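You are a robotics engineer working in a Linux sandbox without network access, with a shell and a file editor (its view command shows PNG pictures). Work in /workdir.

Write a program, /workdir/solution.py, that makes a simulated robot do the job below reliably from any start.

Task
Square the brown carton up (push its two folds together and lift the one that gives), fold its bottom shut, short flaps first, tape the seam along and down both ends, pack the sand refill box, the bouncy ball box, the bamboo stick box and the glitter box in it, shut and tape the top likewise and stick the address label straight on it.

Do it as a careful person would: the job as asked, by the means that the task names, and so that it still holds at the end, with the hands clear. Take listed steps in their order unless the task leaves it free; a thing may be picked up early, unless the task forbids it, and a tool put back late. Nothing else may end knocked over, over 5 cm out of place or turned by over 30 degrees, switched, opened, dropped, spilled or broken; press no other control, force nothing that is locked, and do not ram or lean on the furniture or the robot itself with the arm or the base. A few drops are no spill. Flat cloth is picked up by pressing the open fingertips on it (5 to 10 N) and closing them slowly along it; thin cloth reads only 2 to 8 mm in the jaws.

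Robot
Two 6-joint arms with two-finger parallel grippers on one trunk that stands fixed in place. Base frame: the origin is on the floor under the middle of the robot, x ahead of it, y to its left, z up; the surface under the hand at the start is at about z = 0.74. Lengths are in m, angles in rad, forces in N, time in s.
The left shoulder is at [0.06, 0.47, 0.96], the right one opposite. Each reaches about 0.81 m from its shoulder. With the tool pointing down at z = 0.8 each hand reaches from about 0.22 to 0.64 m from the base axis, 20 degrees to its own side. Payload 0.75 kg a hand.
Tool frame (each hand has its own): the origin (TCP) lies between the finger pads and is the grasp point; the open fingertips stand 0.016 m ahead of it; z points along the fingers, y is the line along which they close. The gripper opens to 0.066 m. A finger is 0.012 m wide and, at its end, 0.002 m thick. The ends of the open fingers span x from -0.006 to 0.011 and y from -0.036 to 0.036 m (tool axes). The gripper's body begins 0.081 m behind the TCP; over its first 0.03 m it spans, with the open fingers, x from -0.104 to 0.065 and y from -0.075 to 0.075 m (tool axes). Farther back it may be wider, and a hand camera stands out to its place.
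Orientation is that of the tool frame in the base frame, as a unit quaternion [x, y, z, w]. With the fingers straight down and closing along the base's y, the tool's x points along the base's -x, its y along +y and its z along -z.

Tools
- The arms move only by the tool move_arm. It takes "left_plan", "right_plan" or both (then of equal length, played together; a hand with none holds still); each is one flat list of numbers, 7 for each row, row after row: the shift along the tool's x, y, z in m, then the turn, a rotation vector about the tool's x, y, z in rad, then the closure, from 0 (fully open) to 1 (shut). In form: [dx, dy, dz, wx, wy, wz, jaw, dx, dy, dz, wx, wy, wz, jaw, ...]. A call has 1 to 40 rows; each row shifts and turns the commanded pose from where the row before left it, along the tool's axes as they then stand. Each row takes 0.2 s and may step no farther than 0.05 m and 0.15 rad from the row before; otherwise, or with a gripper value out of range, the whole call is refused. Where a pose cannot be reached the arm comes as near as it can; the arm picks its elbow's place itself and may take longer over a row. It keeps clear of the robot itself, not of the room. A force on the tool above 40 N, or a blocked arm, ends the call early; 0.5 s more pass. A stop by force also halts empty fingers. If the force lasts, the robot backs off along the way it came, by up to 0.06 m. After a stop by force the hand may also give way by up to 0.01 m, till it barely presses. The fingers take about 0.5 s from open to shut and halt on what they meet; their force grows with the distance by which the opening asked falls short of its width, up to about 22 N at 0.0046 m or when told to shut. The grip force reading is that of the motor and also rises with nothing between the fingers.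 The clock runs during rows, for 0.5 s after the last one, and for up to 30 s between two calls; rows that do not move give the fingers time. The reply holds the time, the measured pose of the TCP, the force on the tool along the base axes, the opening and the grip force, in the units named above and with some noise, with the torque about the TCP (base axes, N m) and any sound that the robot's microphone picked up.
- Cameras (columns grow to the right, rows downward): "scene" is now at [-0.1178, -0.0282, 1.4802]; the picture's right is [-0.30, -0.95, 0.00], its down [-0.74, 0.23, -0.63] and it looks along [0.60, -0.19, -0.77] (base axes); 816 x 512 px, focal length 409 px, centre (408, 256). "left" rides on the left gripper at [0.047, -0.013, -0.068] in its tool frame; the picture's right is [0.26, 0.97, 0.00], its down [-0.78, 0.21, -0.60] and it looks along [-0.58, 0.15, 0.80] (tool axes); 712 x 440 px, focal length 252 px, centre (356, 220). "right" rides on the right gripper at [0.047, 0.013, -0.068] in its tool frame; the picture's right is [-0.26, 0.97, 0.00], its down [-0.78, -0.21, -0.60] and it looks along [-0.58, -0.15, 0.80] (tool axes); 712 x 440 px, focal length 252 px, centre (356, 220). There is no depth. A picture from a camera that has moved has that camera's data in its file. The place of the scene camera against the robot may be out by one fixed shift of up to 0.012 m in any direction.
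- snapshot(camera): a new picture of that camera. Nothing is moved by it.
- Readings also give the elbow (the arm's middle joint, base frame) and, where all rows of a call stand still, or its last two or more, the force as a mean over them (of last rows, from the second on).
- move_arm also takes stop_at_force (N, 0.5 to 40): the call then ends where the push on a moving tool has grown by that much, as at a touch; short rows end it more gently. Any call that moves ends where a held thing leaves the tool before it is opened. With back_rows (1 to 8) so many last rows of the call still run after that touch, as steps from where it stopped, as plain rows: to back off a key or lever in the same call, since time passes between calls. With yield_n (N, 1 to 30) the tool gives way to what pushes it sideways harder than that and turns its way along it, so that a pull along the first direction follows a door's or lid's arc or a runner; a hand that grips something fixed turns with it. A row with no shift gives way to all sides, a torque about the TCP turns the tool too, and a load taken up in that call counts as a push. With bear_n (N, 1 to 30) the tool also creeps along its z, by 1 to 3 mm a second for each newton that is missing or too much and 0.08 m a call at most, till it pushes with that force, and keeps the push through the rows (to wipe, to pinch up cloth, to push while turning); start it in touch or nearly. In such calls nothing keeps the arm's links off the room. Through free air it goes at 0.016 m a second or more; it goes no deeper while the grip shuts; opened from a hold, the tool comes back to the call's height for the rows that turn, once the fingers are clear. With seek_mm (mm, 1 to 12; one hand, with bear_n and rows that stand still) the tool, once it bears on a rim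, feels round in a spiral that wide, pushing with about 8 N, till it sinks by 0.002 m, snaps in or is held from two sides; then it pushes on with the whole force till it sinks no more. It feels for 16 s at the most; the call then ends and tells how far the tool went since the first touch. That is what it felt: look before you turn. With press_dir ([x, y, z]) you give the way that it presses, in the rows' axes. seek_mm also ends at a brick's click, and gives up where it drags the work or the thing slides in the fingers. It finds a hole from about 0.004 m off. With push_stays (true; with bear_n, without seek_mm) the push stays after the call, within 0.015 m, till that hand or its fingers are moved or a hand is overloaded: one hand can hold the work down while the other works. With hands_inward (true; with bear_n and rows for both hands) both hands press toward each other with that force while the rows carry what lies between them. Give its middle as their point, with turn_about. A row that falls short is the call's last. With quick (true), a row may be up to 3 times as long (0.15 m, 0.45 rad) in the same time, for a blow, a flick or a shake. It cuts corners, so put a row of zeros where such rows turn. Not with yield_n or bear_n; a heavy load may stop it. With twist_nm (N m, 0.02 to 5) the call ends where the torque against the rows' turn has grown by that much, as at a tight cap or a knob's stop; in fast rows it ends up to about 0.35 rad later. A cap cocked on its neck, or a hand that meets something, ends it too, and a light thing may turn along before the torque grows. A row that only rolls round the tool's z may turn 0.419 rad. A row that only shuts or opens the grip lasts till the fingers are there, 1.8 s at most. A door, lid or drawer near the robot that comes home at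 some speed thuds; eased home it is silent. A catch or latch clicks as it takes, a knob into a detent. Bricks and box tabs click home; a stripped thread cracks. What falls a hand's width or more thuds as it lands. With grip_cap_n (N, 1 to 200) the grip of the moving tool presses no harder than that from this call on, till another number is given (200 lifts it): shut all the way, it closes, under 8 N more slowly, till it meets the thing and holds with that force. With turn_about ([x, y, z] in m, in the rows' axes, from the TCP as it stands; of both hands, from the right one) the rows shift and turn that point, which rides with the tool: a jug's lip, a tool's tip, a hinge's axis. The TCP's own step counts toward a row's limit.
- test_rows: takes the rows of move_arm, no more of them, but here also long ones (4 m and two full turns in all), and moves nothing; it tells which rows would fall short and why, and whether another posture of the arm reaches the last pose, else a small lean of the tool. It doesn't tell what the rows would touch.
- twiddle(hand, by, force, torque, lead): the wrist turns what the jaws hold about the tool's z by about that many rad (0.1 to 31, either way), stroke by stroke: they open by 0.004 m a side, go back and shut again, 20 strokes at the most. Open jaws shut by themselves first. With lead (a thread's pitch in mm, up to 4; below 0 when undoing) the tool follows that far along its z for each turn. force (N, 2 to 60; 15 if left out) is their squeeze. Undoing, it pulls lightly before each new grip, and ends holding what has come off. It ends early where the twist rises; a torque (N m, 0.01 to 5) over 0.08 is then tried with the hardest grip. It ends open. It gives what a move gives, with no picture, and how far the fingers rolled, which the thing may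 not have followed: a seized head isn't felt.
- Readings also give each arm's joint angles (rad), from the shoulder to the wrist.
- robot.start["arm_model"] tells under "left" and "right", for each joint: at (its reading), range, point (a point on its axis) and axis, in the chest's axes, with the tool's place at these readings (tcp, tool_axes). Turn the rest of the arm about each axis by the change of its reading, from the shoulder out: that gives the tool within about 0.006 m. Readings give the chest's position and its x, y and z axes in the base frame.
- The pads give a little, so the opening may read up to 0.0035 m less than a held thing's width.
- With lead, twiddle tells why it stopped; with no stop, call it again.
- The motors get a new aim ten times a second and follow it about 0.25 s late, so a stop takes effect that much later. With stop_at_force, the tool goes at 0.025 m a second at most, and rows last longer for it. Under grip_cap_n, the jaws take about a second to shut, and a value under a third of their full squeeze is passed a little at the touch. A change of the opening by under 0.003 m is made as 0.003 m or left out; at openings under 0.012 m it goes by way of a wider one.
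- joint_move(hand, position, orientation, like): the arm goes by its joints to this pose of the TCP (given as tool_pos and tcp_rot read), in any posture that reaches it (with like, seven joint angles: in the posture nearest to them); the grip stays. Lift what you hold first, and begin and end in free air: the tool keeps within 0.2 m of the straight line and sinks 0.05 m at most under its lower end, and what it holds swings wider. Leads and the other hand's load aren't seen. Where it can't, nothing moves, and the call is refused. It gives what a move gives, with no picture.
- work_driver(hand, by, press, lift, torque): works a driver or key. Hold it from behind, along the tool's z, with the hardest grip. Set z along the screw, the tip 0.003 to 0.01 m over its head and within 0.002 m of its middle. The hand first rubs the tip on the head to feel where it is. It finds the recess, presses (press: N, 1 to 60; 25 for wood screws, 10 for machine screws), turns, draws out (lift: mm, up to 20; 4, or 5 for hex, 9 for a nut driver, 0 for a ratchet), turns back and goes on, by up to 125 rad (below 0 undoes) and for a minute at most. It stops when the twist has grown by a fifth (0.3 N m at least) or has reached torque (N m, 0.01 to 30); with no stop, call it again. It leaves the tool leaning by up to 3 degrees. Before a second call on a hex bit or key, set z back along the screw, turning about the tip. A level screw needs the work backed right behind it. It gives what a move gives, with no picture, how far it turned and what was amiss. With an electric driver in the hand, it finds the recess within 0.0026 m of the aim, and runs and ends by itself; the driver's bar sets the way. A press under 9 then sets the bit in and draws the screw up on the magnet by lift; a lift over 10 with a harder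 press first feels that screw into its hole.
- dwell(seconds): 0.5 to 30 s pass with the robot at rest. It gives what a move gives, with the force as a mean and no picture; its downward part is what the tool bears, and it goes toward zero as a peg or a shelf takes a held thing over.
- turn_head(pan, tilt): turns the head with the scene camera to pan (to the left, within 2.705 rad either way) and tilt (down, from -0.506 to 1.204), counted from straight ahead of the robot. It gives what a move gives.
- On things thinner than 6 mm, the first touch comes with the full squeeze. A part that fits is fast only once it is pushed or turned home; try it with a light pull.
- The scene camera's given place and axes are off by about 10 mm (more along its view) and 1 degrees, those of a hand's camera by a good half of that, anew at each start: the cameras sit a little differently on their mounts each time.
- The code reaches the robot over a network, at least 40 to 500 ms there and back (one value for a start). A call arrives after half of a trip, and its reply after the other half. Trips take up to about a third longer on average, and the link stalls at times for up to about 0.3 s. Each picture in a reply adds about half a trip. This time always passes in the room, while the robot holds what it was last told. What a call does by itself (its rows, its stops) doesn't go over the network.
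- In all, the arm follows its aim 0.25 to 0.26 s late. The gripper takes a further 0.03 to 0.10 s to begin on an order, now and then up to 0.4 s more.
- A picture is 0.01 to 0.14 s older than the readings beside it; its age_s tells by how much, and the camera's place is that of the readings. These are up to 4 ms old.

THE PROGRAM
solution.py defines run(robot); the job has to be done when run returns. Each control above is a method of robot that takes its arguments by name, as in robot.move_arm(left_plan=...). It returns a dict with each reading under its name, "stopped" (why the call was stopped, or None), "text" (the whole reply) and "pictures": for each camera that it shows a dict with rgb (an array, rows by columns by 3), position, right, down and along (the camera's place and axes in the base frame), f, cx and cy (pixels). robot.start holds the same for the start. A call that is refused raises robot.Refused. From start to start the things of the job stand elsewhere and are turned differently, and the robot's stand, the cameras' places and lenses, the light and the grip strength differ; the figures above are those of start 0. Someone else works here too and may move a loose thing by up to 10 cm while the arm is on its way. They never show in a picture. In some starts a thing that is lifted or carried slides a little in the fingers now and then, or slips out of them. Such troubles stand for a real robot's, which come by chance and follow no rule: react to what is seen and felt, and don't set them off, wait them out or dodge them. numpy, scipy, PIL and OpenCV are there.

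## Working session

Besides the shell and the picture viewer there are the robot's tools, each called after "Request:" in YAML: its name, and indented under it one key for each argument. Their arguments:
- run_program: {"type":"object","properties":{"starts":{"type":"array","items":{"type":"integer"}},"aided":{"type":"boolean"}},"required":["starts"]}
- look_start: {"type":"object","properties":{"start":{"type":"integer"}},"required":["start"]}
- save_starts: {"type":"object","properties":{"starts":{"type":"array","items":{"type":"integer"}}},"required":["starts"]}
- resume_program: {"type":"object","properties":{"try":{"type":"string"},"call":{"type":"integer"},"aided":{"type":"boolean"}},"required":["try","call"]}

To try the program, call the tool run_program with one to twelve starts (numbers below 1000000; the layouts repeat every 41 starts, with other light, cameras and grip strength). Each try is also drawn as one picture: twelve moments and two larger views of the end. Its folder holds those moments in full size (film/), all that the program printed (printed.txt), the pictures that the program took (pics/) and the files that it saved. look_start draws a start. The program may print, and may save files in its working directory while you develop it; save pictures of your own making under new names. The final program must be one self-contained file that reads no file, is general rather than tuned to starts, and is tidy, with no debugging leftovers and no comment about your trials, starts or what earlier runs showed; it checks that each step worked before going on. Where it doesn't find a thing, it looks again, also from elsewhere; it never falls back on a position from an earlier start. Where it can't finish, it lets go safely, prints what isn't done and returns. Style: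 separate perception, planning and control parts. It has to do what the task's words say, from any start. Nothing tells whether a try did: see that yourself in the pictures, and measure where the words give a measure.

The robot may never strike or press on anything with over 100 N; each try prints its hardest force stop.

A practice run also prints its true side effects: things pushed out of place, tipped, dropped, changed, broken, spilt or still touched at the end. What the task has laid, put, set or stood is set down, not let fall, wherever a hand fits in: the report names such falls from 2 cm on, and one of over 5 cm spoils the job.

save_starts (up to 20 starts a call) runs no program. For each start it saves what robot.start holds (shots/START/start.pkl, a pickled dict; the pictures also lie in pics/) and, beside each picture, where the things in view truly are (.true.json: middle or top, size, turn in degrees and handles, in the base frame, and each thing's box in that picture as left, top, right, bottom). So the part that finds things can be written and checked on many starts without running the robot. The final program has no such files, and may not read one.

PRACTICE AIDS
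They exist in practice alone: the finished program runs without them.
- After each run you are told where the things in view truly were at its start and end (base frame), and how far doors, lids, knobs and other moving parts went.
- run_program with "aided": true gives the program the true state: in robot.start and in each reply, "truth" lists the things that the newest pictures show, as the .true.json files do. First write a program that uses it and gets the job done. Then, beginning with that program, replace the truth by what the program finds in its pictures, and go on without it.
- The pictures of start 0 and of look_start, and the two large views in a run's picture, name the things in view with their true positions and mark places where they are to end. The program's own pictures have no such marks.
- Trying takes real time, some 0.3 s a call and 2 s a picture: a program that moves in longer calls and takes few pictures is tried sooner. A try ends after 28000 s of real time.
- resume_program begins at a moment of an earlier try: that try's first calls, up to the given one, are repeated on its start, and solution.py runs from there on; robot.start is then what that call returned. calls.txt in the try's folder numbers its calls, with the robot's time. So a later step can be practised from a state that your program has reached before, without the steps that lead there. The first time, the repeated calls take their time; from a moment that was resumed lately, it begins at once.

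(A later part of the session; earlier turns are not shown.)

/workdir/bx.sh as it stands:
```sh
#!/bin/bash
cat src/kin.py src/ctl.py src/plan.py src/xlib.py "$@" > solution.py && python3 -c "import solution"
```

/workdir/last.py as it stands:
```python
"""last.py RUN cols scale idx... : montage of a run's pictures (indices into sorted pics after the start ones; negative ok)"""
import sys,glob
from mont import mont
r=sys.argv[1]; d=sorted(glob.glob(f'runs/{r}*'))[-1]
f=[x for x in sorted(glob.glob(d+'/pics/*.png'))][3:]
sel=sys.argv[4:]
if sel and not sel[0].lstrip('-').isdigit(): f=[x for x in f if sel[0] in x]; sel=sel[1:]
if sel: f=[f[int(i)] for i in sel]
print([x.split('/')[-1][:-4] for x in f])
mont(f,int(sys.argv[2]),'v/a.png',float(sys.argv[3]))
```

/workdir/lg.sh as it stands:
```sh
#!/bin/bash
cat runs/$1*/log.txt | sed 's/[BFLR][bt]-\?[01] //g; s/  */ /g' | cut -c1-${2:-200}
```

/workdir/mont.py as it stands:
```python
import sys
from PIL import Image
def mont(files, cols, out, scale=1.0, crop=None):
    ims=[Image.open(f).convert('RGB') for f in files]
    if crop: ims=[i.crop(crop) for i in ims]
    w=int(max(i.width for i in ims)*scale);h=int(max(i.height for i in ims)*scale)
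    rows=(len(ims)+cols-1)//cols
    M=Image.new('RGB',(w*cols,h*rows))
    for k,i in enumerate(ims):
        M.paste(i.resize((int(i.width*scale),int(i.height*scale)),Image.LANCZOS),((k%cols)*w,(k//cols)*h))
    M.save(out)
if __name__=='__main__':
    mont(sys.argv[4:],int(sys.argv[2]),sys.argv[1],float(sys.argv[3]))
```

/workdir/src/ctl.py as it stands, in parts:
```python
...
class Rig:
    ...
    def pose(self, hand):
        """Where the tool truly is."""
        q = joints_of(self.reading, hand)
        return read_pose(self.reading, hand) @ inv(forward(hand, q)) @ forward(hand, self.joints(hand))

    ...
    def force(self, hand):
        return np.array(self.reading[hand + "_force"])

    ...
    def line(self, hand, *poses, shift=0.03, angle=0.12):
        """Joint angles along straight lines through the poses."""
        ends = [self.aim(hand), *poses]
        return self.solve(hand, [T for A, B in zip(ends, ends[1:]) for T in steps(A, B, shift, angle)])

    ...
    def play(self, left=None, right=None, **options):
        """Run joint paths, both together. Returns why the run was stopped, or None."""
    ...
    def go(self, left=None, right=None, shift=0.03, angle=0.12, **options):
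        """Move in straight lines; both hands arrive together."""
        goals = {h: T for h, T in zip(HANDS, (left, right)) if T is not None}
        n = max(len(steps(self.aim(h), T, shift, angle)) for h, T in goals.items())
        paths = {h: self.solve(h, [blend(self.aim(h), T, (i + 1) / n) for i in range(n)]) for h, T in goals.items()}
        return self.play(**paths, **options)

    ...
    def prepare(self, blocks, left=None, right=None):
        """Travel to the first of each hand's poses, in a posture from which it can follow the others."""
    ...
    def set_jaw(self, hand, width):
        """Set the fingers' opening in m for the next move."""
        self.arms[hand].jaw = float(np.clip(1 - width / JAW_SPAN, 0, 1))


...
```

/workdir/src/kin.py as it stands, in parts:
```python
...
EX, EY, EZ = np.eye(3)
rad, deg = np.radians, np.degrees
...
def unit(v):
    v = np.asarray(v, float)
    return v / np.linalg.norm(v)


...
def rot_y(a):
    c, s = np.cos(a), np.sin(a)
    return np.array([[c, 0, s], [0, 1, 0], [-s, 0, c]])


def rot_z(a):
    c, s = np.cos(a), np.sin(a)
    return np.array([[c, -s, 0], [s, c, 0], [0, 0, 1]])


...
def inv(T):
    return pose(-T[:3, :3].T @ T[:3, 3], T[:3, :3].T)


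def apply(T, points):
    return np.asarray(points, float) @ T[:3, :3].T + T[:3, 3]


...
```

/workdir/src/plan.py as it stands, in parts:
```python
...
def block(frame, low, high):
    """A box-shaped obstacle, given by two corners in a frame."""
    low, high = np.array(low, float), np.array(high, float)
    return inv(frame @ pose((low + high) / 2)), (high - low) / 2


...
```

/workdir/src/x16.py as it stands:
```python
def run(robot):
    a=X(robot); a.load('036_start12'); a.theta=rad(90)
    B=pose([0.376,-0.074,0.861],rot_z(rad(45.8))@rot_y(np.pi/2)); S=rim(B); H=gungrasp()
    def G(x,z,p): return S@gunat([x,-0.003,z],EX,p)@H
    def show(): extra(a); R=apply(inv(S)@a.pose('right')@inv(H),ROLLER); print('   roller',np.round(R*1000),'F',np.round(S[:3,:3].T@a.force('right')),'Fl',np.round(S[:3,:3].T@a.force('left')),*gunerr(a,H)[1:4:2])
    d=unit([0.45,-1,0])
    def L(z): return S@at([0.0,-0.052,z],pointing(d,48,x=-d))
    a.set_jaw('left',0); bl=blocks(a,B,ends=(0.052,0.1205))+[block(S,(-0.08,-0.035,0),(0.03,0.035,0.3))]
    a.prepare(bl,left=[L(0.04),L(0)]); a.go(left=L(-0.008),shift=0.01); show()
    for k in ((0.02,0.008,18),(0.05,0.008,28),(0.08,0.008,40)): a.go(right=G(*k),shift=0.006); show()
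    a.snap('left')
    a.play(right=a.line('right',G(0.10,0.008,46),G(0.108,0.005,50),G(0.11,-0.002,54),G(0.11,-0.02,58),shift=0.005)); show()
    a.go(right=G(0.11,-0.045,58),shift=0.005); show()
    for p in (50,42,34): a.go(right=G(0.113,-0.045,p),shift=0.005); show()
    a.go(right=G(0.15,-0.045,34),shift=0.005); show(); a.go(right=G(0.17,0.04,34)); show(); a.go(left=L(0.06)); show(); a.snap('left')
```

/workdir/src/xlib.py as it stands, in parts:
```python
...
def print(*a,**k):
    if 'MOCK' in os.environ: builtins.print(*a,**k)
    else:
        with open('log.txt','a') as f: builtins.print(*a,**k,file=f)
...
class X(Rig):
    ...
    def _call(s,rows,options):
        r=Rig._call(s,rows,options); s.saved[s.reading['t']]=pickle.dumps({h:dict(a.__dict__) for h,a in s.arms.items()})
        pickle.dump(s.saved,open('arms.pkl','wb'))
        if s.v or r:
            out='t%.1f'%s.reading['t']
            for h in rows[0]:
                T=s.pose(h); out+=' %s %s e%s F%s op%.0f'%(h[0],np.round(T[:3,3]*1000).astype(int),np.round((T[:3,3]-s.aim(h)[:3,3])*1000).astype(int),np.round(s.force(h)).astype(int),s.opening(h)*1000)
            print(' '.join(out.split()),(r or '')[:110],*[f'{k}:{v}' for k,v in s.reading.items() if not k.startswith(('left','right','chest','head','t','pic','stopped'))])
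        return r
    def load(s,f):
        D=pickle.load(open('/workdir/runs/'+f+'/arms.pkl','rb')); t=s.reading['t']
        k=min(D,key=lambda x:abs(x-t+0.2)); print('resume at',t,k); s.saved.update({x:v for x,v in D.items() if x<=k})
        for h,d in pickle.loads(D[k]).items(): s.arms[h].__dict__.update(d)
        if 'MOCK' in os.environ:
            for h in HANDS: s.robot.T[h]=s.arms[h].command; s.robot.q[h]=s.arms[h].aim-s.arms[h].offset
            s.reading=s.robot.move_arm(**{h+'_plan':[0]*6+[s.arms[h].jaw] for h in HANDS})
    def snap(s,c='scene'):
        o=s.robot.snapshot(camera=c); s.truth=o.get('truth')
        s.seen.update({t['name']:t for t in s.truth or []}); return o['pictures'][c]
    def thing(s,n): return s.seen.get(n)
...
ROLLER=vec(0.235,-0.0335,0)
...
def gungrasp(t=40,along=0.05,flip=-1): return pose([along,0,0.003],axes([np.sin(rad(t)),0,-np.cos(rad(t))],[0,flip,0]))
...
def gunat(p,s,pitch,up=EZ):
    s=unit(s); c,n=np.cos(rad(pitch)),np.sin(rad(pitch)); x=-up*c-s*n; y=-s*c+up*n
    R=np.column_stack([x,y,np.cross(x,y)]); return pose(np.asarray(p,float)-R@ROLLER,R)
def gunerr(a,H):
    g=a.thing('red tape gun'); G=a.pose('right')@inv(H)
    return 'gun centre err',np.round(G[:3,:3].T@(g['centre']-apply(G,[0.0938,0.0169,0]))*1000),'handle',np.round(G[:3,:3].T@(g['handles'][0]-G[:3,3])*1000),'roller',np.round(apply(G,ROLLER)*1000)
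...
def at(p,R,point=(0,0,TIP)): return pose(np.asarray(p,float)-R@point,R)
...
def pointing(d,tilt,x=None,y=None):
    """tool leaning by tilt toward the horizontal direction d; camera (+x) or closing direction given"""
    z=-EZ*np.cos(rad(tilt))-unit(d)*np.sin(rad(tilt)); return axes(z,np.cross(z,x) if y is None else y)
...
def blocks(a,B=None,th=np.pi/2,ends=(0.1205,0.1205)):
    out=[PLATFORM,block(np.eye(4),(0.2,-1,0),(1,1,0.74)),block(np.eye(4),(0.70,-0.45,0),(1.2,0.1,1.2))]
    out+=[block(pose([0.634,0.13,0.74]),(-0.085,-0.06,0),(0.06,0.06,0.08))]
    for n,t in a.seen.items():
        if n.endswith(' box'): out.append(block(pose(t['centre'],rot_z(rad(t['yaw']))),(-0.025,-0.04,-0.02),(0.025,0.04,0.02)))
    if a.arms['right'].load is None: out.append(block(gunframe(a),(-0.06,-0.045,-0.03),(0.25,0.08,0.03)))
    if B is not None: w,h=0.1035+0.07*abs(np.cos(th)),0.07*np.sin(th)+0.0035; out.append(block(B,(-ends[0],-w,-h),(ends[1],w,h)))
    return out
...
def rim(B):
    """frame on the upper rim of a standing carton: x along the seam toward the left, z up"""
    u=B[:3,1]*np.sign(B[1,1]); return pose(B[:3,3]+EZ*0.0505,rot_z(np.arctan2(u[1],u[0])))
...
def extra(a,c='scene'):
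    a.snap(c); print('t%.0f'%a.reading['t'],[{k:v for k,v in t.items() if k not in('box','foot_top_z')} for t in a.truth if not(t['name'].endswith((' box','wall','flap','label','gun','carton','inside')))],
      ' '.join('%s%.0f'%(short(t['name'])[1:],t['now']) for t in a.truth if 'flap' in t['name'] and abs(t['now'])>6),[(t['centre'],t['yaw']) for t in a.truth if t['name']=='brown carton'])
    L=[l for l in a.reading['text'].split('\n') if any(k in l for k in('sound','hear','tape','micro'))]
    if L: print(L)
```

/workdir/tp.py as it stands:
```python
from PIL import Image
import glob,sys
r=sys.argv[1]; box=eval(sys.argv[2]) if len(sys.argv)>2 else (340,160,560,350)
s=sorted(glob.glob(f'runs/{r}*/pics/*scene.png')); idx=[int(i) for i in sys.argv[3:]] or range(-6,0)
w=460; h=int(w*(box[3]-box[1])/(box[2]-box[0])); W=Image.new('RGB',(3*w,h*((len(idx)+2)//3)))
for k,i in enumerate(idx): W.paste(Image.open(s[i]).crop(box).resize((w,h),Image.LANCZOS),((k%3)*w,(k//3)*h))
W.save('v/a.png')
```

View /workdir/v/a.png

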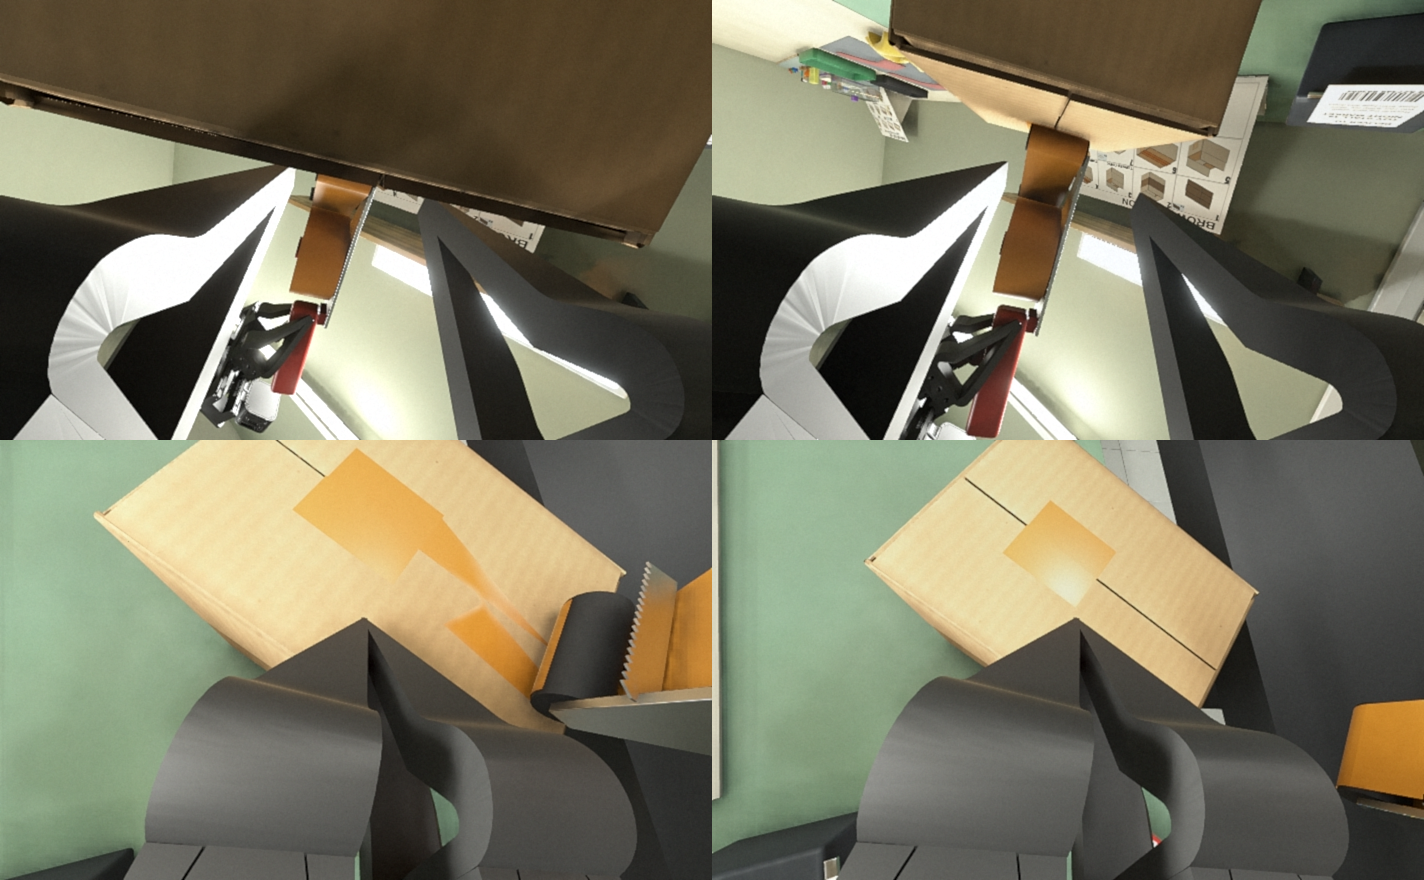

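```bash
cd /workdir && python3 - <<'E'
s=open('src/xlib.py').read()
s=s.replace("""        if s.v or r:
            out=""","""        for l in s.reading.get('text','').split('\\n'):
            if 'heard' in l: print('   t%.1f'%s.reading['t'],l)
        if s.v or r:
            out=""")
s=s.replace("""    L=[l for l in a.reading['text'].split('\\n') if any(k in l for k in('sound','hear','tape','micro'))]
    if L: print(L)
""","")
open('src/xlib.py','w').write(s)
E
cat > src/x17.py <<'E'
def run(robot):
    a=X(robot); a.load('036_start12'); a.theta=rad(90)
    B=pose([0.376,-0.074,0.861],rot_z(rad(45.8))@rot_y(np.pi/2)); S=rim(B); H=gungrasp()
    def G(x,z,p,y=-0.006): return S@gunat([x,y,z],EX,p)@H
    def L(z,x=0.06): return S@at([x,0,z],pointing(EX,66,x=EX))
    def show():
        a.snap(); Gn=inv(S)@a.pose('right')@inv(H); R=apply(Gn,ROLLER); c=a.thing('brown carton')
        print('t%.0f'%a.reading['t'],'roller',np.round(R*1000),'axis',np.round(deg(Gn[:3,2]))[[0,2]],'F',np.round(S[:3,:3].T@a.force('right')),*gunerr(a,H)[1:4:2],c['centre'],c['yaw'])
    a.go(left=L(-0.008),shift=0.006)
    for k in ((-0.12,-0.06,0),(-0.11,-0.06,0),(-0.103,-0.06,0),(-0.103,-0.045,0),(-0.1,-0.03,0),(-0.1,-0.015,0),(-0.1,-0.005,0)): a.go(right=G(*k),shift=0.005); show()
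    a.snap('right')
    a.play(right=a.line('right',G(-0.1,-0.001,0),G(-0.095,0.001,0),G(-0.08,0.001,0),shift=0.005)); show()
    for k in ((-0.05,0.001,5),(-0.02,0.001,10),(0.01,0.001,15)): a.go(right=G(*k,y=-0.002),shift=0.006); show()
    a.snap('left'); a.go(left=L(0.05,0.12)); show(); a.snap('left')
    d=unit([0.45,-1,0])
    def L2(z): return S@at([0.0,-0.052,z],pointing(d,48,x=-d))
    a.set_jaw('left',0); bl=blocks(a,B,ends=(0.052,0.1205))+[block(S,(-0.06,-0.035,0),(0.05,0.035,0.3))]
    a.prepare(bl,left=[L2(0.04),L2(0)]); a.snap('left'); a.go(left=L2(-0.008),shift=0.01); show()
    for k in ((0.04,0.001,22),(0.06,0.001,28),(0.08,0.001,34)): a.go(right=G(*k,y=-0.002),shift=0.006); show()
    a.snap('left')
E
./bx.sh src/x17.py && T0=340 timeout 100 python3 mock.py 12
```

```text
mock t 361 calls 14Traceback (most recent call last):
  File "/workdir/mock.py", line 42, in <module>
    with contextlib.redirect_stdout(b): S.run(m)
                                        ~~~~~^^^
  File "/workdir/solution.py", line 769, in run
    a.prepare(bl,left=[L2(0.04),L2(0)]); a.snap('left'); a.go(left=L2(-0.008),shift=0.01); show()
    ~~~~~~~~~^^^^^^^^^^^^^^^^^^^^^^^^^^
  File "/workdir/solution.py", line 350, in prepare
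    self.travel(blocks, **goals)
    ~~~~~~~~~~~^^^^^^^^^^^^^^^^^
  File "/workdir/solution.py", line 323, in travel
    raise failure
  File "/workdir/solution.py", line 316, in travel
    ways[hand] = free_way(hand, now[hand], goals[hand], blocks,
                 ~~~~~~~~^^^^^^^^^^^^^^^^^^^^^^^^^^^^^^^^^^^^^^
                          arm_balls(other, stand[other], self.arms[other].load), self.arms[hand].load)
                          ^^^^^^^^^^^^^^^^^^^^^^^^^^^^^^^^^^^^^^^^^^^^^^^^^^^^^^^^^^^^^^^^^^^^^^^^^^^^
  File "/workdir/solution.py", line 503, in free_way
    raise Trouble(f"there is no free way for the {hand} arm")
solution.Trouble: there is no free way for the left arm
```

```bash
cd /workdir && python3 - <<'E'
s=open('src/x17.py').read()
s=s.replace("+[block(S,(-0.06,-0.035,0),(0.05,0.035,0.3))]","").replace("(-0.02,0.001,10),(0.01,0.001,15))","(-0.03,0.001,8),(-0.01,0.001,10))").replace("((0.04,0.001,22)","((0.02,0.001,16),(0.04,0.001,22)").replace("ends=(0.052,0.1205))","ends=(0.052,0.1205))+[block(S,(-0.08,-0.035,0),(0.03,0.035,0.3))]")
open('src/x17.py','w').write(s)
E
./bx.sh src/x17.py && T0=340 timeout 100 python3 mock.py 12
```

```text
mock t 378 calls 20
```

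Request:
resume_program:
  try: "036_start12"
  call: 213
  aided: true

```text
start 12: the program ran to its end; ended at 381 s after 41 calls; force stops 0; side effects: order gun is still touched; order carton back bottom is still touched; picture: runs/038_start12/film.png
truly, at the start (base frame, m): brown carton middle [0.448, -0.09, 0.742], turned -90.0 degrees; sand refill box middle [0.334, 0.169, 0.758], turned -137.0 degrees; brown carton inside top [0.403, -0.09, 0.813], turned -90.0 degrees; bouncy ball box middle [0.451, 0.213, 0.757], turned 78.0 degrees; bamboo stick box middle [0.372, 0.082, 0.755], turned -92.0 degrees; glitter box middle [0.512, 0.047, 0.756], turned 73.0 degrees; address label middle [0.608, 0.13, 0.815], turned -90.0 degrees; brown carton back wall middle [0.448, -0.23, 0.751], turned to 178.0 degrees (shut 90.0, open 0.0); brown carton back bottom flap middle [0.362, -0.23, 0.751], turned to 0.0 degrees (shut 90.0, open 0.0); brown carton back top flap middle [0.534, -0.23, 0.751], turned to 0.0 degrees (shut 90.0, open 0.0); brown carton front bottom flap middle [0.362, -0.09, 0.742], turned to 0.0 degrees (shut 90.0, open 0.0); brown carton left wall middle [0.448, -0.06, 0.748], turned to 2.0 degrees (shut 90.0, open 0.0); brown carton left bottom flap middle [0.366, -0.06, 0.748], turned to 0.0 degrees (shut 90.0, open 0.0); brown carton front top flap middle [0.534, -0.09, 0.742], turned to 0.0 degrees (shut 90.0, open 0.0); brown carton left top flap middle [0.53, -0.06, 0.748], turned to 0.0 degrees (shut 90.0, open 0.0); red tape gun middle [0.472, -0.453, 0.769], turned 5.0 degrees
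truly, at the end (base frame, m): brown carton middle [0.247, 0.001, 0.861], turned -58.0 degrees; sand refill box middle [0.347, 0.187, 0.758], turned -113.0 degrees; bouncy ball box middle [0.451, 0.214, 0.757], turned 78.0 degrees; bamboo stick box middle [0.39, 0.117, 0.755], turned -114.0 degrees; glitter box middle [0.528, 0.179, 0.756], turned 87.0 degrees; brown carton right bottom flap middle [0.346, -0.019, 0.908], turned to 90.0 degrees (shut 90.0, open 0.0); red tape gun middle [0.297, 0.001, 1.067], turned -37.0 degrees; brown carton right wall middle [0.364, -0.049, 0.861], turned to 87.4 degrees (shut 90.0, open 0.0); brown carton back bottom flap middle [0.341, 0.053, 0.912], turned to 90.3 degrees (shut 90.0, open 0.0); brown carton back wall middle [0.372, 0.072, 0.861], turned to 92.6 degrees (shut 90.0, open 0.0); brown carton right top flap middle [0.363, -0.05, 0.779], turned to 0.0 degrees (shut 90.0, open 0.0); brown carton front bottom flap middle [0.263, 0.011, 0.942], turned to 32.9 degrees (shut 90.0, open 0.0); brown carton left bottom flap middle [0.273, 0.092, 0.908], turned to 90.0 degrees (shut 90.0, open 0.0); brown carton front top flap middle [0.247, 0.001, 0.775], turned to 0.9 degrees (shut 90.0, open 0.0); brown carton left wall middle [0.255, 0.123, 0.862], turned to 87.4 degrees (shut 90.0, open 0.0); brown carton left top flap middle [0.256, 0.121, 0.779], turned to 4.0 degrees (shut 90.0, open 0.0)
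truly, parts that move: brown carton back wall turns from 90 (shut) to 0 (open) degrees: 178 at the start, 90.2 to 178 on the way, 92.6 at the end; brown carton back bottom flap turns from 90 (shut) to 0 (open) degrees: 0 at the start, 0 to 90.3 on the way, 90.3 at the end; brown carton back top flap turns from 90 (shut) to 0 (open) degrees: 0 at the start, 0 to 1.3 on the way, 1.3 at the end; brown carton front bottom flap turns from 90 (shut) to 0 (open) degrees: 0 at the start, 0 to 90.3 on the way, 32.9 at the end; brown carton left wall turns from 90 (shut) to 0 (open) degrees: 2 at the start, 2 to 89.8 on the way, 87.4 at the end; brown carton left bottom flap turns from 90 (shut) to 0 (open) degrees: 0 at the start, 0 to 90 on the way, 90 at the end; brown carton front top flap turns from 90 (shut) to 0 (open) degrees: 0 at the start, 0 to 1.4 on the way, 0.9 at the end; brown carton left top flap turns from 90 (shut) to 0 (open) degrees: 0 at the start, 0 to 4 on the way, 4 at the end
```

```bash
cd /workdir && ./lg.sh 038 230; python3 last.py 038 3 0.66 left; cp v/a.png v/b.png; python3 last.py 038 1 1 right
```

```text
resume at 340.1 340.0
t344 roller [-117. -2. -60.] axis [0. 0.] F [ -7. -14. -3.] [-0. 1. -1.] [-0. 2. 5.] [0.326, -0.126, 0.861] -44.0
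t345 roller [-116. -2. -60.] axis [0. 0.] F [ -6. -14. -3.] [-0. 1. -1.] [1. 2. 4.] [0.326, -0.126, 0.861] -44.0
t346 roller [-114. 0. -60.] axis [-0. 0.] F [ -8. -15. -2.] [ 0. 2. -1.] [0. 1. 5.] [0.326, -0.126, 0.861] -44.0
t348 roller [-112. 1. -48.] axis [-1. 1.] F [ -2. -1. -13.] [-1. 2. -1.] [1. 1. 5.] [0.326, -0.126, 0.861] -44.0
t349 roller [-112. 1. -33.] axis [0. 1.] F [ -3. -1. -13.] [-1. 2. -1.] [0. 1. 5.] [0.326, -0.126, 0.861] -44.0
t350 roller [-112. 2. -18.] axis [-0. 1.] F [ -4. -1. -13.] [-0. 2. -1.] [0. 1. 5.] [0.326, -0.126, 0.861] -44.0
t352 roller [-112. 2. -8.] axis [-0. 1.] F [ -4. -1. -12.] [ 0. 2. -1.] [0. 1. 5.] [0.326, -0.126, 0.861] -44.0
 t353.6 heard: rip
t354 roller [-102. 1. 1.] axis [-0. 0.] F [ -9. -14. 0.] [-1. 4. -1.] [ 1. -1. 5.] [0.325, -0.125, 0.863] -44.0
t356 roller [-83. 3. 4.] axis [-0. 0.] F [-10. -12. -2.] [-1. 5. -1.] [ 2. -5. 5.] [0.32, -0.12, 0.868] -44.0
t358 roller [-67. 3. 5.] axis [-1. 0.] F [-12. 11. -9.] [-2. 7. 1.] [ 2. -8. 3.] [0.316, -0.117, 0.871] -44.0
t359 roller [-54. 2. 6.] axis [-1. 1.] F [-15. 10. -8.] [-3. 9. 0.] [ 3. -10. 2.] [0.313, -0.114, 0.873] -44.0
t361 roller [-11. 3. 4.] axis [1. 0.] F [-2. 9. -7.] [4. 2. 3.] [6. 1. 6.] [0.25, -0.046, 0.861] -43.0
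t372 roller [-10. 1. 4.] axis [1. 0.] F [-1. 5. -5.] [5. 2. 4.] [5. 1. 6.] [0.251, -0.045, 0.862] -43.0
t374 roller [3. 1. 8.] axis [ 1. -0.] F [-10. 10. -6.] [5. 2. 4.] [5. 0. 7.] [0.25, -0.039, 0.861] -45.0
t376 roller [27. 0. 7.] axis [ 1. -0.] F [-11. 11. -9.] [4. 4. 3.] [ 7. -1. 7.] [0.247, 0.001, 0.861] -58.0
t379 roller [53. -3. 14.] axis [ 0. -1.] F [-9. 11. -3.] [5. 3. 4.] [ 7. -1. 7.] [0.247, 0.001, 0.861] -58.0
t381 roller [75. -4. 13.] axis [ 0. -1.] F [-12. 11. -5.] [5. 3. 4.] [ 6. -1. 8.] [0.247, 0.001, 0.861] -58.0
['283_left', '286_left', '288_left', '299_left']
['274_right']
```

View /workdir/v/b.png

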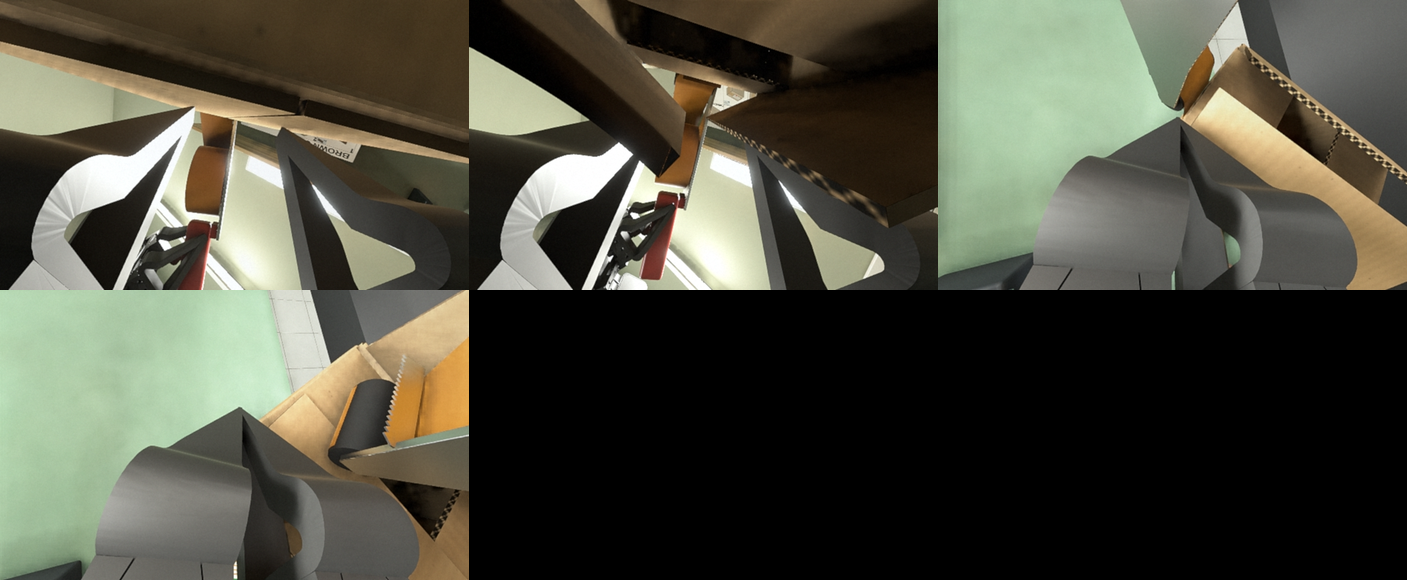

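```bash
cd /workdir && ls runs/038_start12/film; python3 tp.py 038 "(320,120,560,330)" 6 7 8 10 11 12 13 14 16
```

```text
00_306s.png
01_340s.png
02_344s.png
03_346s.png
04_349s.png
05_352s.png
06_354s.png
07_358s.png
08_361s.png
09_374s.png
10_379s.png
11_381s.png
```

View /workdir/v/a.png

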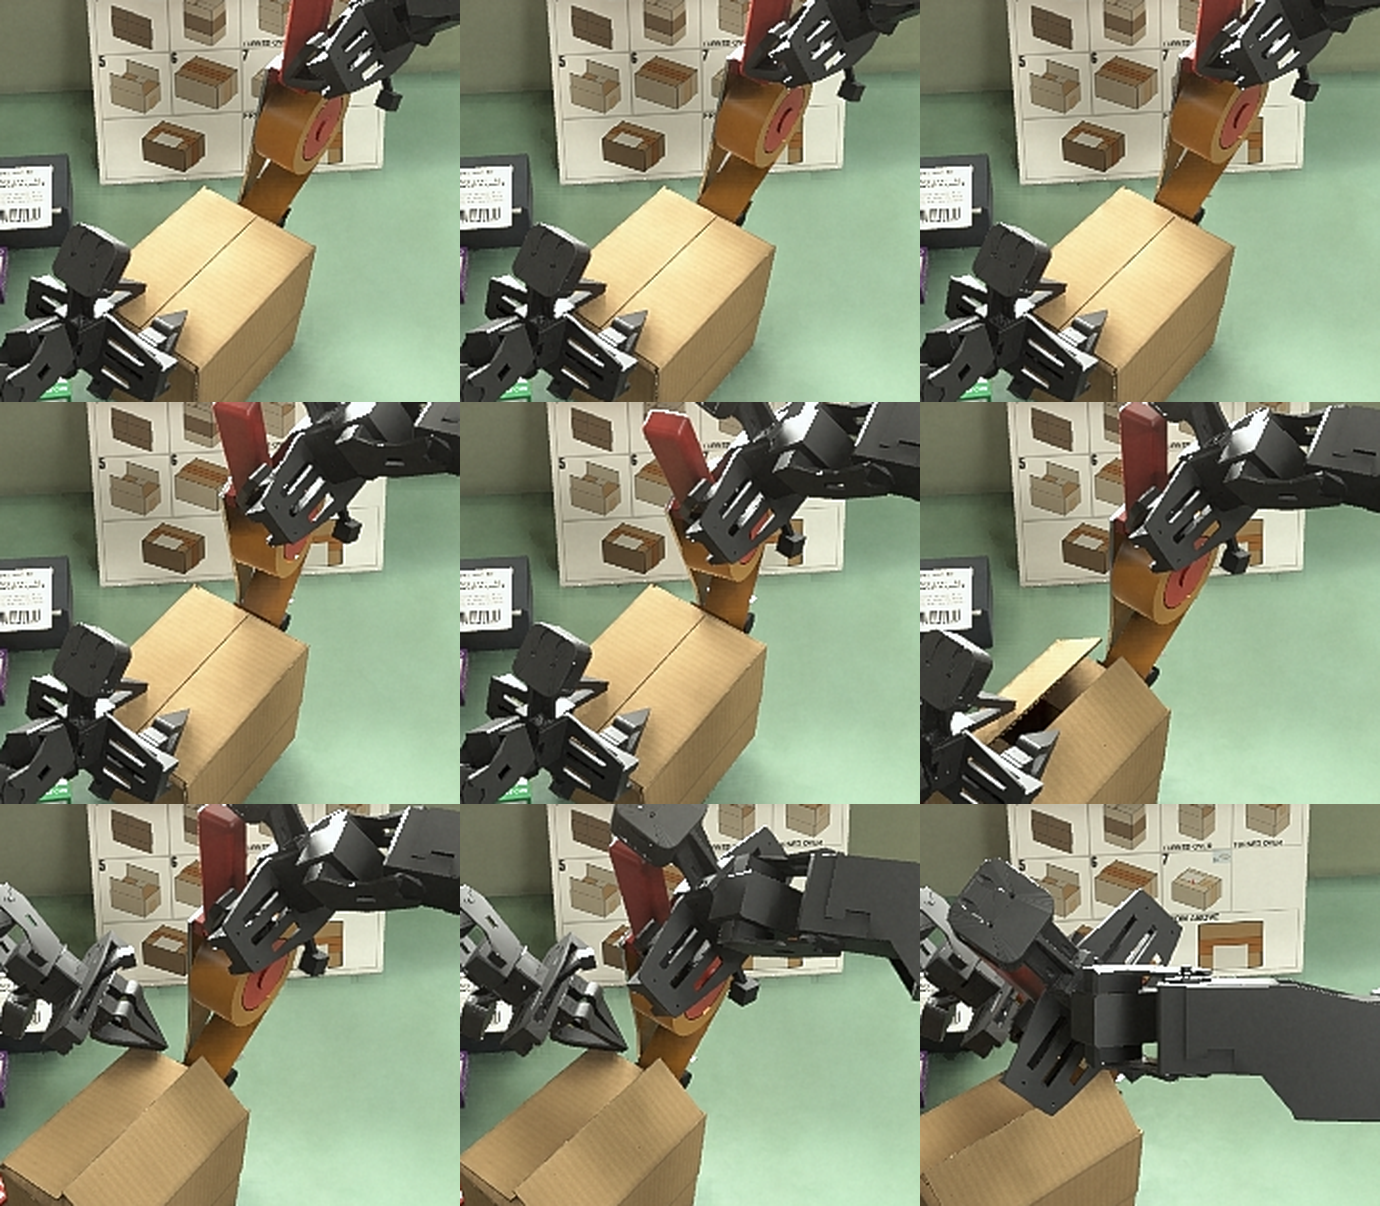

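View /workdir/runs/038_start12/film.png

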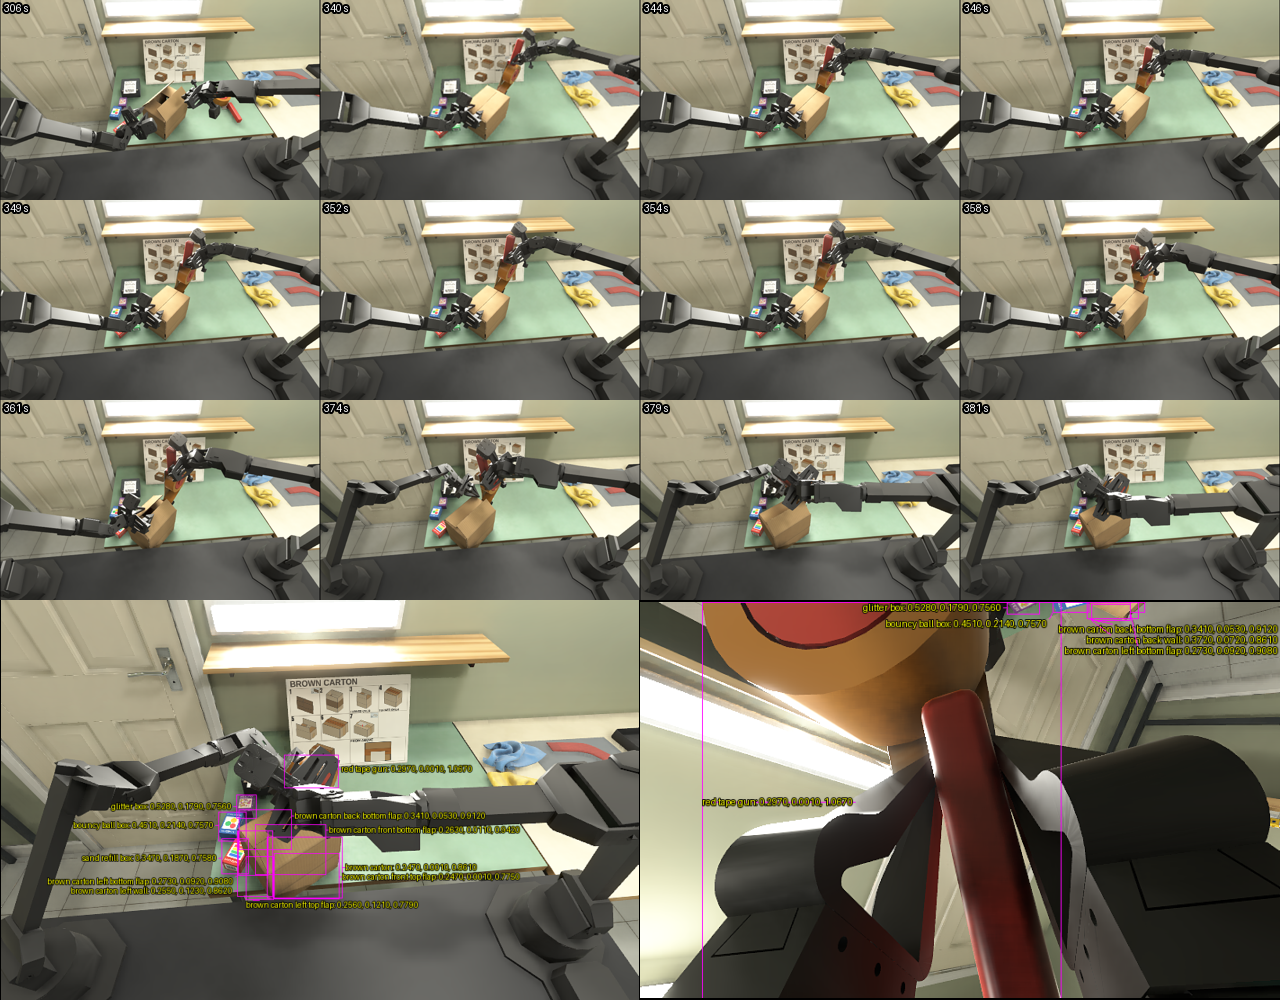

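```bash
cd /workdir && python3 -c "
from PIL import Image,ImageEnhance
import glob,numpy as np
f=sorted(glob.glob('runs/037_start12/pics/*left.png'))
print(f)
a=Image.open(f[-2]).crop((260,0,712,330)).resize((904,660),Image.LANCZOS)
x=np.array(Image.open(f[-2]).crop((260,0,712,330))).astype(float); s=(x[...,0]-x[...,2])/(x[...,0]+1); b=Image.fromarray(np.clip((s-0.25)*500,0,255).astype('uint8')).resize((904,660),Image.LANCZOS)
W=Image.new('RGB',(1808,660)); W.paste(a,(0,0)); W.paste(b,(904,0)); W.save('v/a.png')"; python3 tp.py 037 "(330,130,530,330)" 3 4 5 6 7 8 2>&1 | tail -1; cp v/a.png v/b.png; python3 -c "
from PIL import Image,ImageEnhance
import glob,numpy as np
f=sorted(glob.glob('runs/037_start12/pics/*left.png'))
a=Image.open(f[-2]).crop((260,0,712,330)).resize((904,660),Image.LANCZOS)
x=np.array(Image.open(f[-2]).crop((260,0,712,330))).astype(float); s=(x[...,0]-x[...,2])/(x[...,0]+1); b=Image.fromarray(np.clip((s-0.25)*500,0,255).astype('uint8')).resize((904,660),Image.LANCZOS)
W=Image.new('RGB',(1808,660)); W.paste(a,(0,0)); W.paste(b,(904,0)); W.save('v/a.png')"
```

```text
['runs/037_start12/pics/277_left.png', 'runs/037_start12/pics/288_left.png', 'runs/037_start12/pics/305_left.png']
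```

View /workdir/v/a.png

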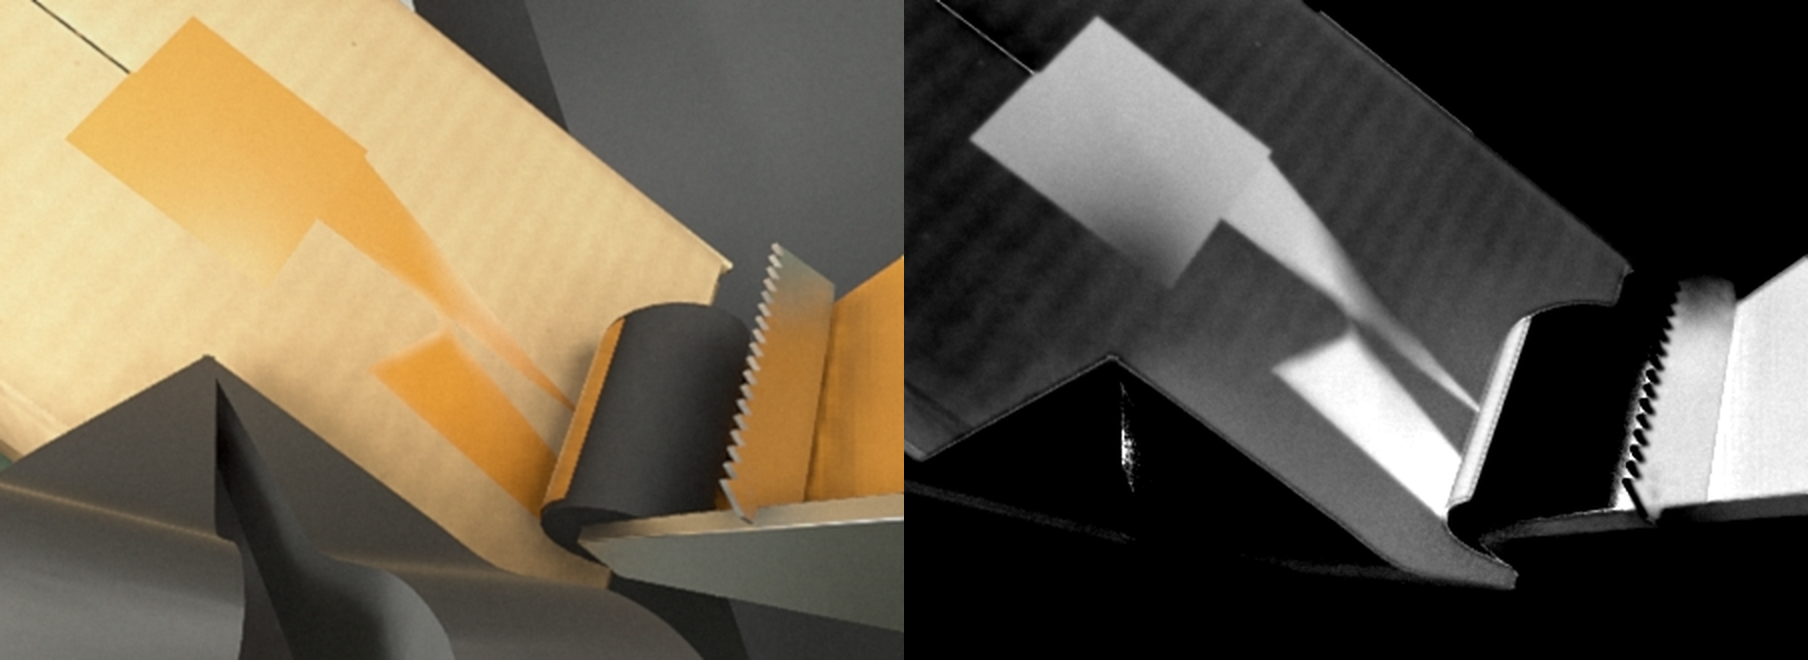

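```bash
cd /workdir && cat > src/x18.py <<'E'
def run(robot):
    a=X(robot); a.load('036_start12'); a.theta=rad(90)
    B=pose([0.376,-0.074,0.861],rot_z(rad(45.8))@rot_y(np.pi/2)); S=rim(B); H=gungrasp()
    def G(x,z,p,y=-0.003): return S@gunat([x,y,z],EX,p)@H
    def L(z,x=0.06): return S@at([x,0,z],pointing(EX,66,x=EX))
    def show():
        a.snap(); Gn=inv(S)@a.pose('right')@inv(H); R=apply(Gn,ROLLER); c=a.thing('brown carton')
        print('t%.0f'%a.reading['t'],'roller',np.round(R*1000,1),'axis',np.round(deg(Gn[:3,2]),1)[[0,2]],'F',np.round(S[:3,:3].T@a.force('right')),*gunerr(a,H)[1:4:2],c['centre'],c['yaw'],[a.thing('brown carton %s bottom flap'%k)['now'] for k in('front','back')])
    a.go(right=G(-0.08,0.004,0)); show()
    a.go(left=L(0.05,0.12)); show()
    d=unit([0.6,-1,0])
    def L2(z): return S@at([0.03,-0.056,z],pointing(d,48,x=-d))
    a.set_jaw('left',0); bl=blocks(a,B,ends=(0.052,0.1205))+[block(S,(-0.15,-0.035,0),(-0.04,0.035,0.3))]
    a.prepare(bl,left=[L2(0.04),L2(0)]); a.snap('left'); a.go(left=L2(-0.008),shift=0.01); show(); a.snap('left')
    for k in ((-0.065,0.004,0),(-0.05,0.004,3),(-0.035,0.0,6),(-0.02,0.0,9),(-0.005,0.0,12),(0.01,0.0,15),(0.025,0.0,18),(0.04,-0.004,22),(0.055,-0.004,26),(0.07,-0.004,30)): a.go(right=G(*k),shift=0.005); show(); a.snap('left')
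    a.go(right=G(0.07,0.04,30),shift=0.005); show(); a.snap('left')
E
./bx.sh src/x18.py && T0=350.5 timeout 100 python3 mock.py 12
```

```text
mock t 380 calls 16
```

Request:
resume_program:
  try: "036_start12"
  call: 223
  aided: true

```text
start 12: the program ran to its end; ended at 383 s after 42 calls; force stops 0; side effects: order carton back bottom is still touched; order gun is still touched; picture: runs/039_start12/film.png
truly, at the start (base frame, m): brown carton middle [0.448, -0.09, 0.742], turned -90.0 degrees; sand refill box middle [0.334, 0.169, 0.758], turned -137.0 degrees; brown carton inside top [0.403, -0.09, 0.813], turned -90.0 degrees; bouncy ball box middle [0.451, 0.213, 0.757], turned 78.0 degrees; bamboo stick box middle [0.372, 0.082, 0.755], turned -92.0 degrees; glitter box middle [0.512, 0.047, 0.756], turned 73.0 degrees; address label middle [0.608, 0.13, 0.815], turned -90.0 degrees; brown carton back wall middle [0.448, -0.23, 0.751], turned to 178.0 degrees (shut 90.0, open 0.0); brown carton back bottom flap middle [0.362, -0.23, 0.751], turned to 0.0 degrees (shut 90.0, open 0.0); brown carton back top flap middle [0.534, -0.23, 0.751], turned to 0.0 degrees (shut 90.0, open 0.0); brown carton front bottom flap middle [0.362, -0.09, 0.742], turned to 0.0 degrees (shut 90.0, open 0.0); brown carton left wall middle [0.448, -0.06, 0.748], turned to 2.0 degrees (shut 90.0, open 0.0); brown carton left bottom flap middle [0.366, -0.06, 0.748], turned to 0.0 degrees (shut 90.0, open 0.0); brown carton front top flap middle [0.534, -0.09, 0.742], turned to 0.0 degrees (shut 90.0, open 0.0); brown carton left top flap middle [0.53, -0.06, 0.748], turned to 0.0 degrees (shut 90.0, open 0.0); red tape gun middle [0.472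, -0.453, 0.769], turned 5.0 degrees
truly, at the end (base frame, m): brown carton middle [0.326, -0.125, 0.861], turned -44.0 degrees; sand refill box middle [0.334, 0.169, 0.758], turned -137.0 degrees; brown carton inside top [0.376, -0.074, 0.906], turned -44.0 degrees; bouncy ball box middle [0.451, 0.214, 0.757], turned 78.0 degrees; bamboo stick box middle [0.366, 0.096, 0.755], turned -88.0 degrees; glitter box middle [0.528, 0.179, 0.756], turned 87.0 degrees; address label middle [0.608, 0.13, 0.815], turned -90.0 degrees; brown carton back bottom flap middle [0.402, -0.048, 0.912], turned to 89.8 degrees (shut 90.0, open 0.0); red tape gun middle [0.303, -0.009, 1.101], turned -41.0 degrees; brown carton left bottom flap middle [0.329, -0.028, 0.908], turned to 90.0 degrees (shut 90.0, open 0.0); brown carton back wall middle [0.426, -0.023, 0.861], turned to 90.3 degrees (shut 90.0, open 0.0); brown carton front bottom flap middle [0.351, -0.1, 0.912], turned to 90.3 degrees (shut 90.0, open 0.0); brown carton left wall middle [0.303, -0.003, 0.861], turned to 89.7 degrees (shut 90.0, open 0.0); brown carton back top flap middle [0.426, -0.023, 0.775], turned to 0.2 degrees (shut 90.0, open 0.0); brown carton left top flap middle [0.305, -0.005, 0.779], turned to 4.0 degrees (shut 90.0, open 0.0); brown carton front top flap middle [0.326, -0.125, 0.775], turned to 1.2 degrees (shut 90.0, open 0.0)
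truly, parts that move: brown carton back wall turns from 90 (shut) to 0 (open) degrees: 178 at the start, 90.2 to 178 on the way, 90.3 at the end; brown carton back bottom flap turns from 90 (shut) to 0 (open) degrees: 0 at the start, 0 to 90.3 on the way, 89.8 at the end; brown carton back top flap turns from 90 (shut) to 0 (open) degrees: 0 at the start, 0 to 0.2 on the way, 0.2 at the end; brown carton front bottom flap turns from 90 (shut) to 0 (open) degrees: 0 at the start, 0 to 90.4 on the way, 90.3 at the end; brown carton left wall turns from 90 (shut) to 0 (open) degrees: 2 at the start, 2 to 89.8 on the way, 89.7 at the end; brown carton left bottom flap turns from 90 (shut) to 0 (open) degrees: 0 at the start, 0 to 90 on the way, 90 at the end; brown carton front top flap turns from 90 (shut) to 0 (open) degrees: 0 at the start, 0 to 1.4 on the way, 1.2 at the end; brown carton left top flap turns from 90 (shut) to 0 (open) degrees: 0 at the start, 0 to 4 on the way, 4 at the end
```

```bash
cd /workdir && ./lg.sh 039 230; python3 last.py 039 4 0.5 left
```

```text
resume at 350.5 350.4
 t351.3 heard: rip
t351 roller [-79.7 -0.5 13.8] axis [ 0.8 -0.9] F [-2. -4. 9.] [0. 1. 0.] [-0. 2. 4.] [0.326, -0.126, 0.861] -44.0 [90.3, 90.3]
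t353 roller [-79.3 -0.9 13.8] axis [ 0.9 -0.9] F [-1. -4. 8.] [ 0. 1. -1.] [-0. 3. 4.] [0.326, -0.126, 0.861] -44.0 [90.3, 89.7]
t361 roller [-78.9 -1.4 13.7] axis [ 1. -1.1] F [-1. -3. 7.] [-0. 1. -0.] [-0. 2. 4.] [0.326, -0.126, 0.861] -44.0 [90.3, 89.7]
 t362.6 heard: rip
t363 roller [-66.6 -0.2 13.5] axis [ 0.6 -0.8] F [ -4. -13. 5.] [ 0. 1. -1.] [-0. 2. 4.] [0.326, -0.125, 0.861] -44.0 [90.3, 89.8]
 t364.5 heard: rip
t364 roller [-50.4 -1.8 13.6] axis [ 0.8 -1. ] F [ -2. -12. 5.] [-0. 1. -1.] [-1. 2. 4.] [0.326, -0.125, 0.861] -44.0 [90.3, 89.8]
t366 roller [-36.7 -4.3 13.6] axis [ 0.9 -1.7] F [ -1. -11. 10.] [-0. 1. -0.] [-1. 3. 5.] [0.326, -0.125, 0.861] -44.0 [90.3, 89.8]
 t368.2 heard: rip
t368 roller [-22.5 -3.1 13.6] axis [ 0.7 -1.3] F [-3. 10. -3.] [-0. 1. 0.] [-0. 2. 4.] [0.326, -0.125, 0.861] -44.0 [90.4, 89.8]
 t370.1 heard: rip
t370 roller [-8.4 -4.5 14. ] axis [ 0.6 -1.5] F [-3. 8. -0.] [0. 1. 1.] [-0. 3. 4.] [0.326, -0.125, 0.861] -44.0 [90.3, 89.8]
 t371.9 heard: rip
t372 roller [ 6.8 -3.2 14. ] axis [ 0.6 -1.4] F [-4. 8. -0.] [0. 1. 1.] [-1. 2. 5.] [0.326, -0.125, 0.861] -44.0 [90.3, 89.8]
 t373.8 heard: rip
t374 roller [20.4 -2.8 14. ] axis [ 0.8 -1.4] F [-6. 10. -2.] [-0. 1. 0.] [-0. 3. 4.] [0.326, -0.125, 0.861] -44.0 [90.3, 89.8]
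 t375.9 heard: rip
t376 roller [33.9 -4.2 14.2] axis [ 0.4 -1.6] F [-8. 10. 0.] [-1. 1. 1.] [-1. 1. 5.] [0.326, -0.125, 0.861] -44.0 [90.3, 89.8]
t378 roller [47.9 -5. 13.9] axis [ 0.1 -1.5] F [-8. 9. -1.] [-1. 1. 1.] [0. 1. 5.] [0.326, -0.125, 0.861] -44.0 [90.3, 89.8]
 t380.0 heard: rip
t380 roller [62.6 -6.3 13.8] axis [ 0.2 -1.6] F [-9. 10. -1.] [-0. 2. 1.] [0. 2. 5.] [0.326, -0.125, 0.861] -44.0 [90.3, 89.8]
t383 roller [73.2 2.4 40.3] axis [ 1. -0.2] F [ -3. 1. -11.] [-0. 3. 1.] [-0. 2. 5.] [0.326, -0.125, 0.861] -44.0 [90.3, 89.8]
['276_left', '279_left', '282_left', '285_left', '288_left', '291_left', '294_left', '297_left', '300_left', '303_left', '306_left', '309_left', '312_left']
```

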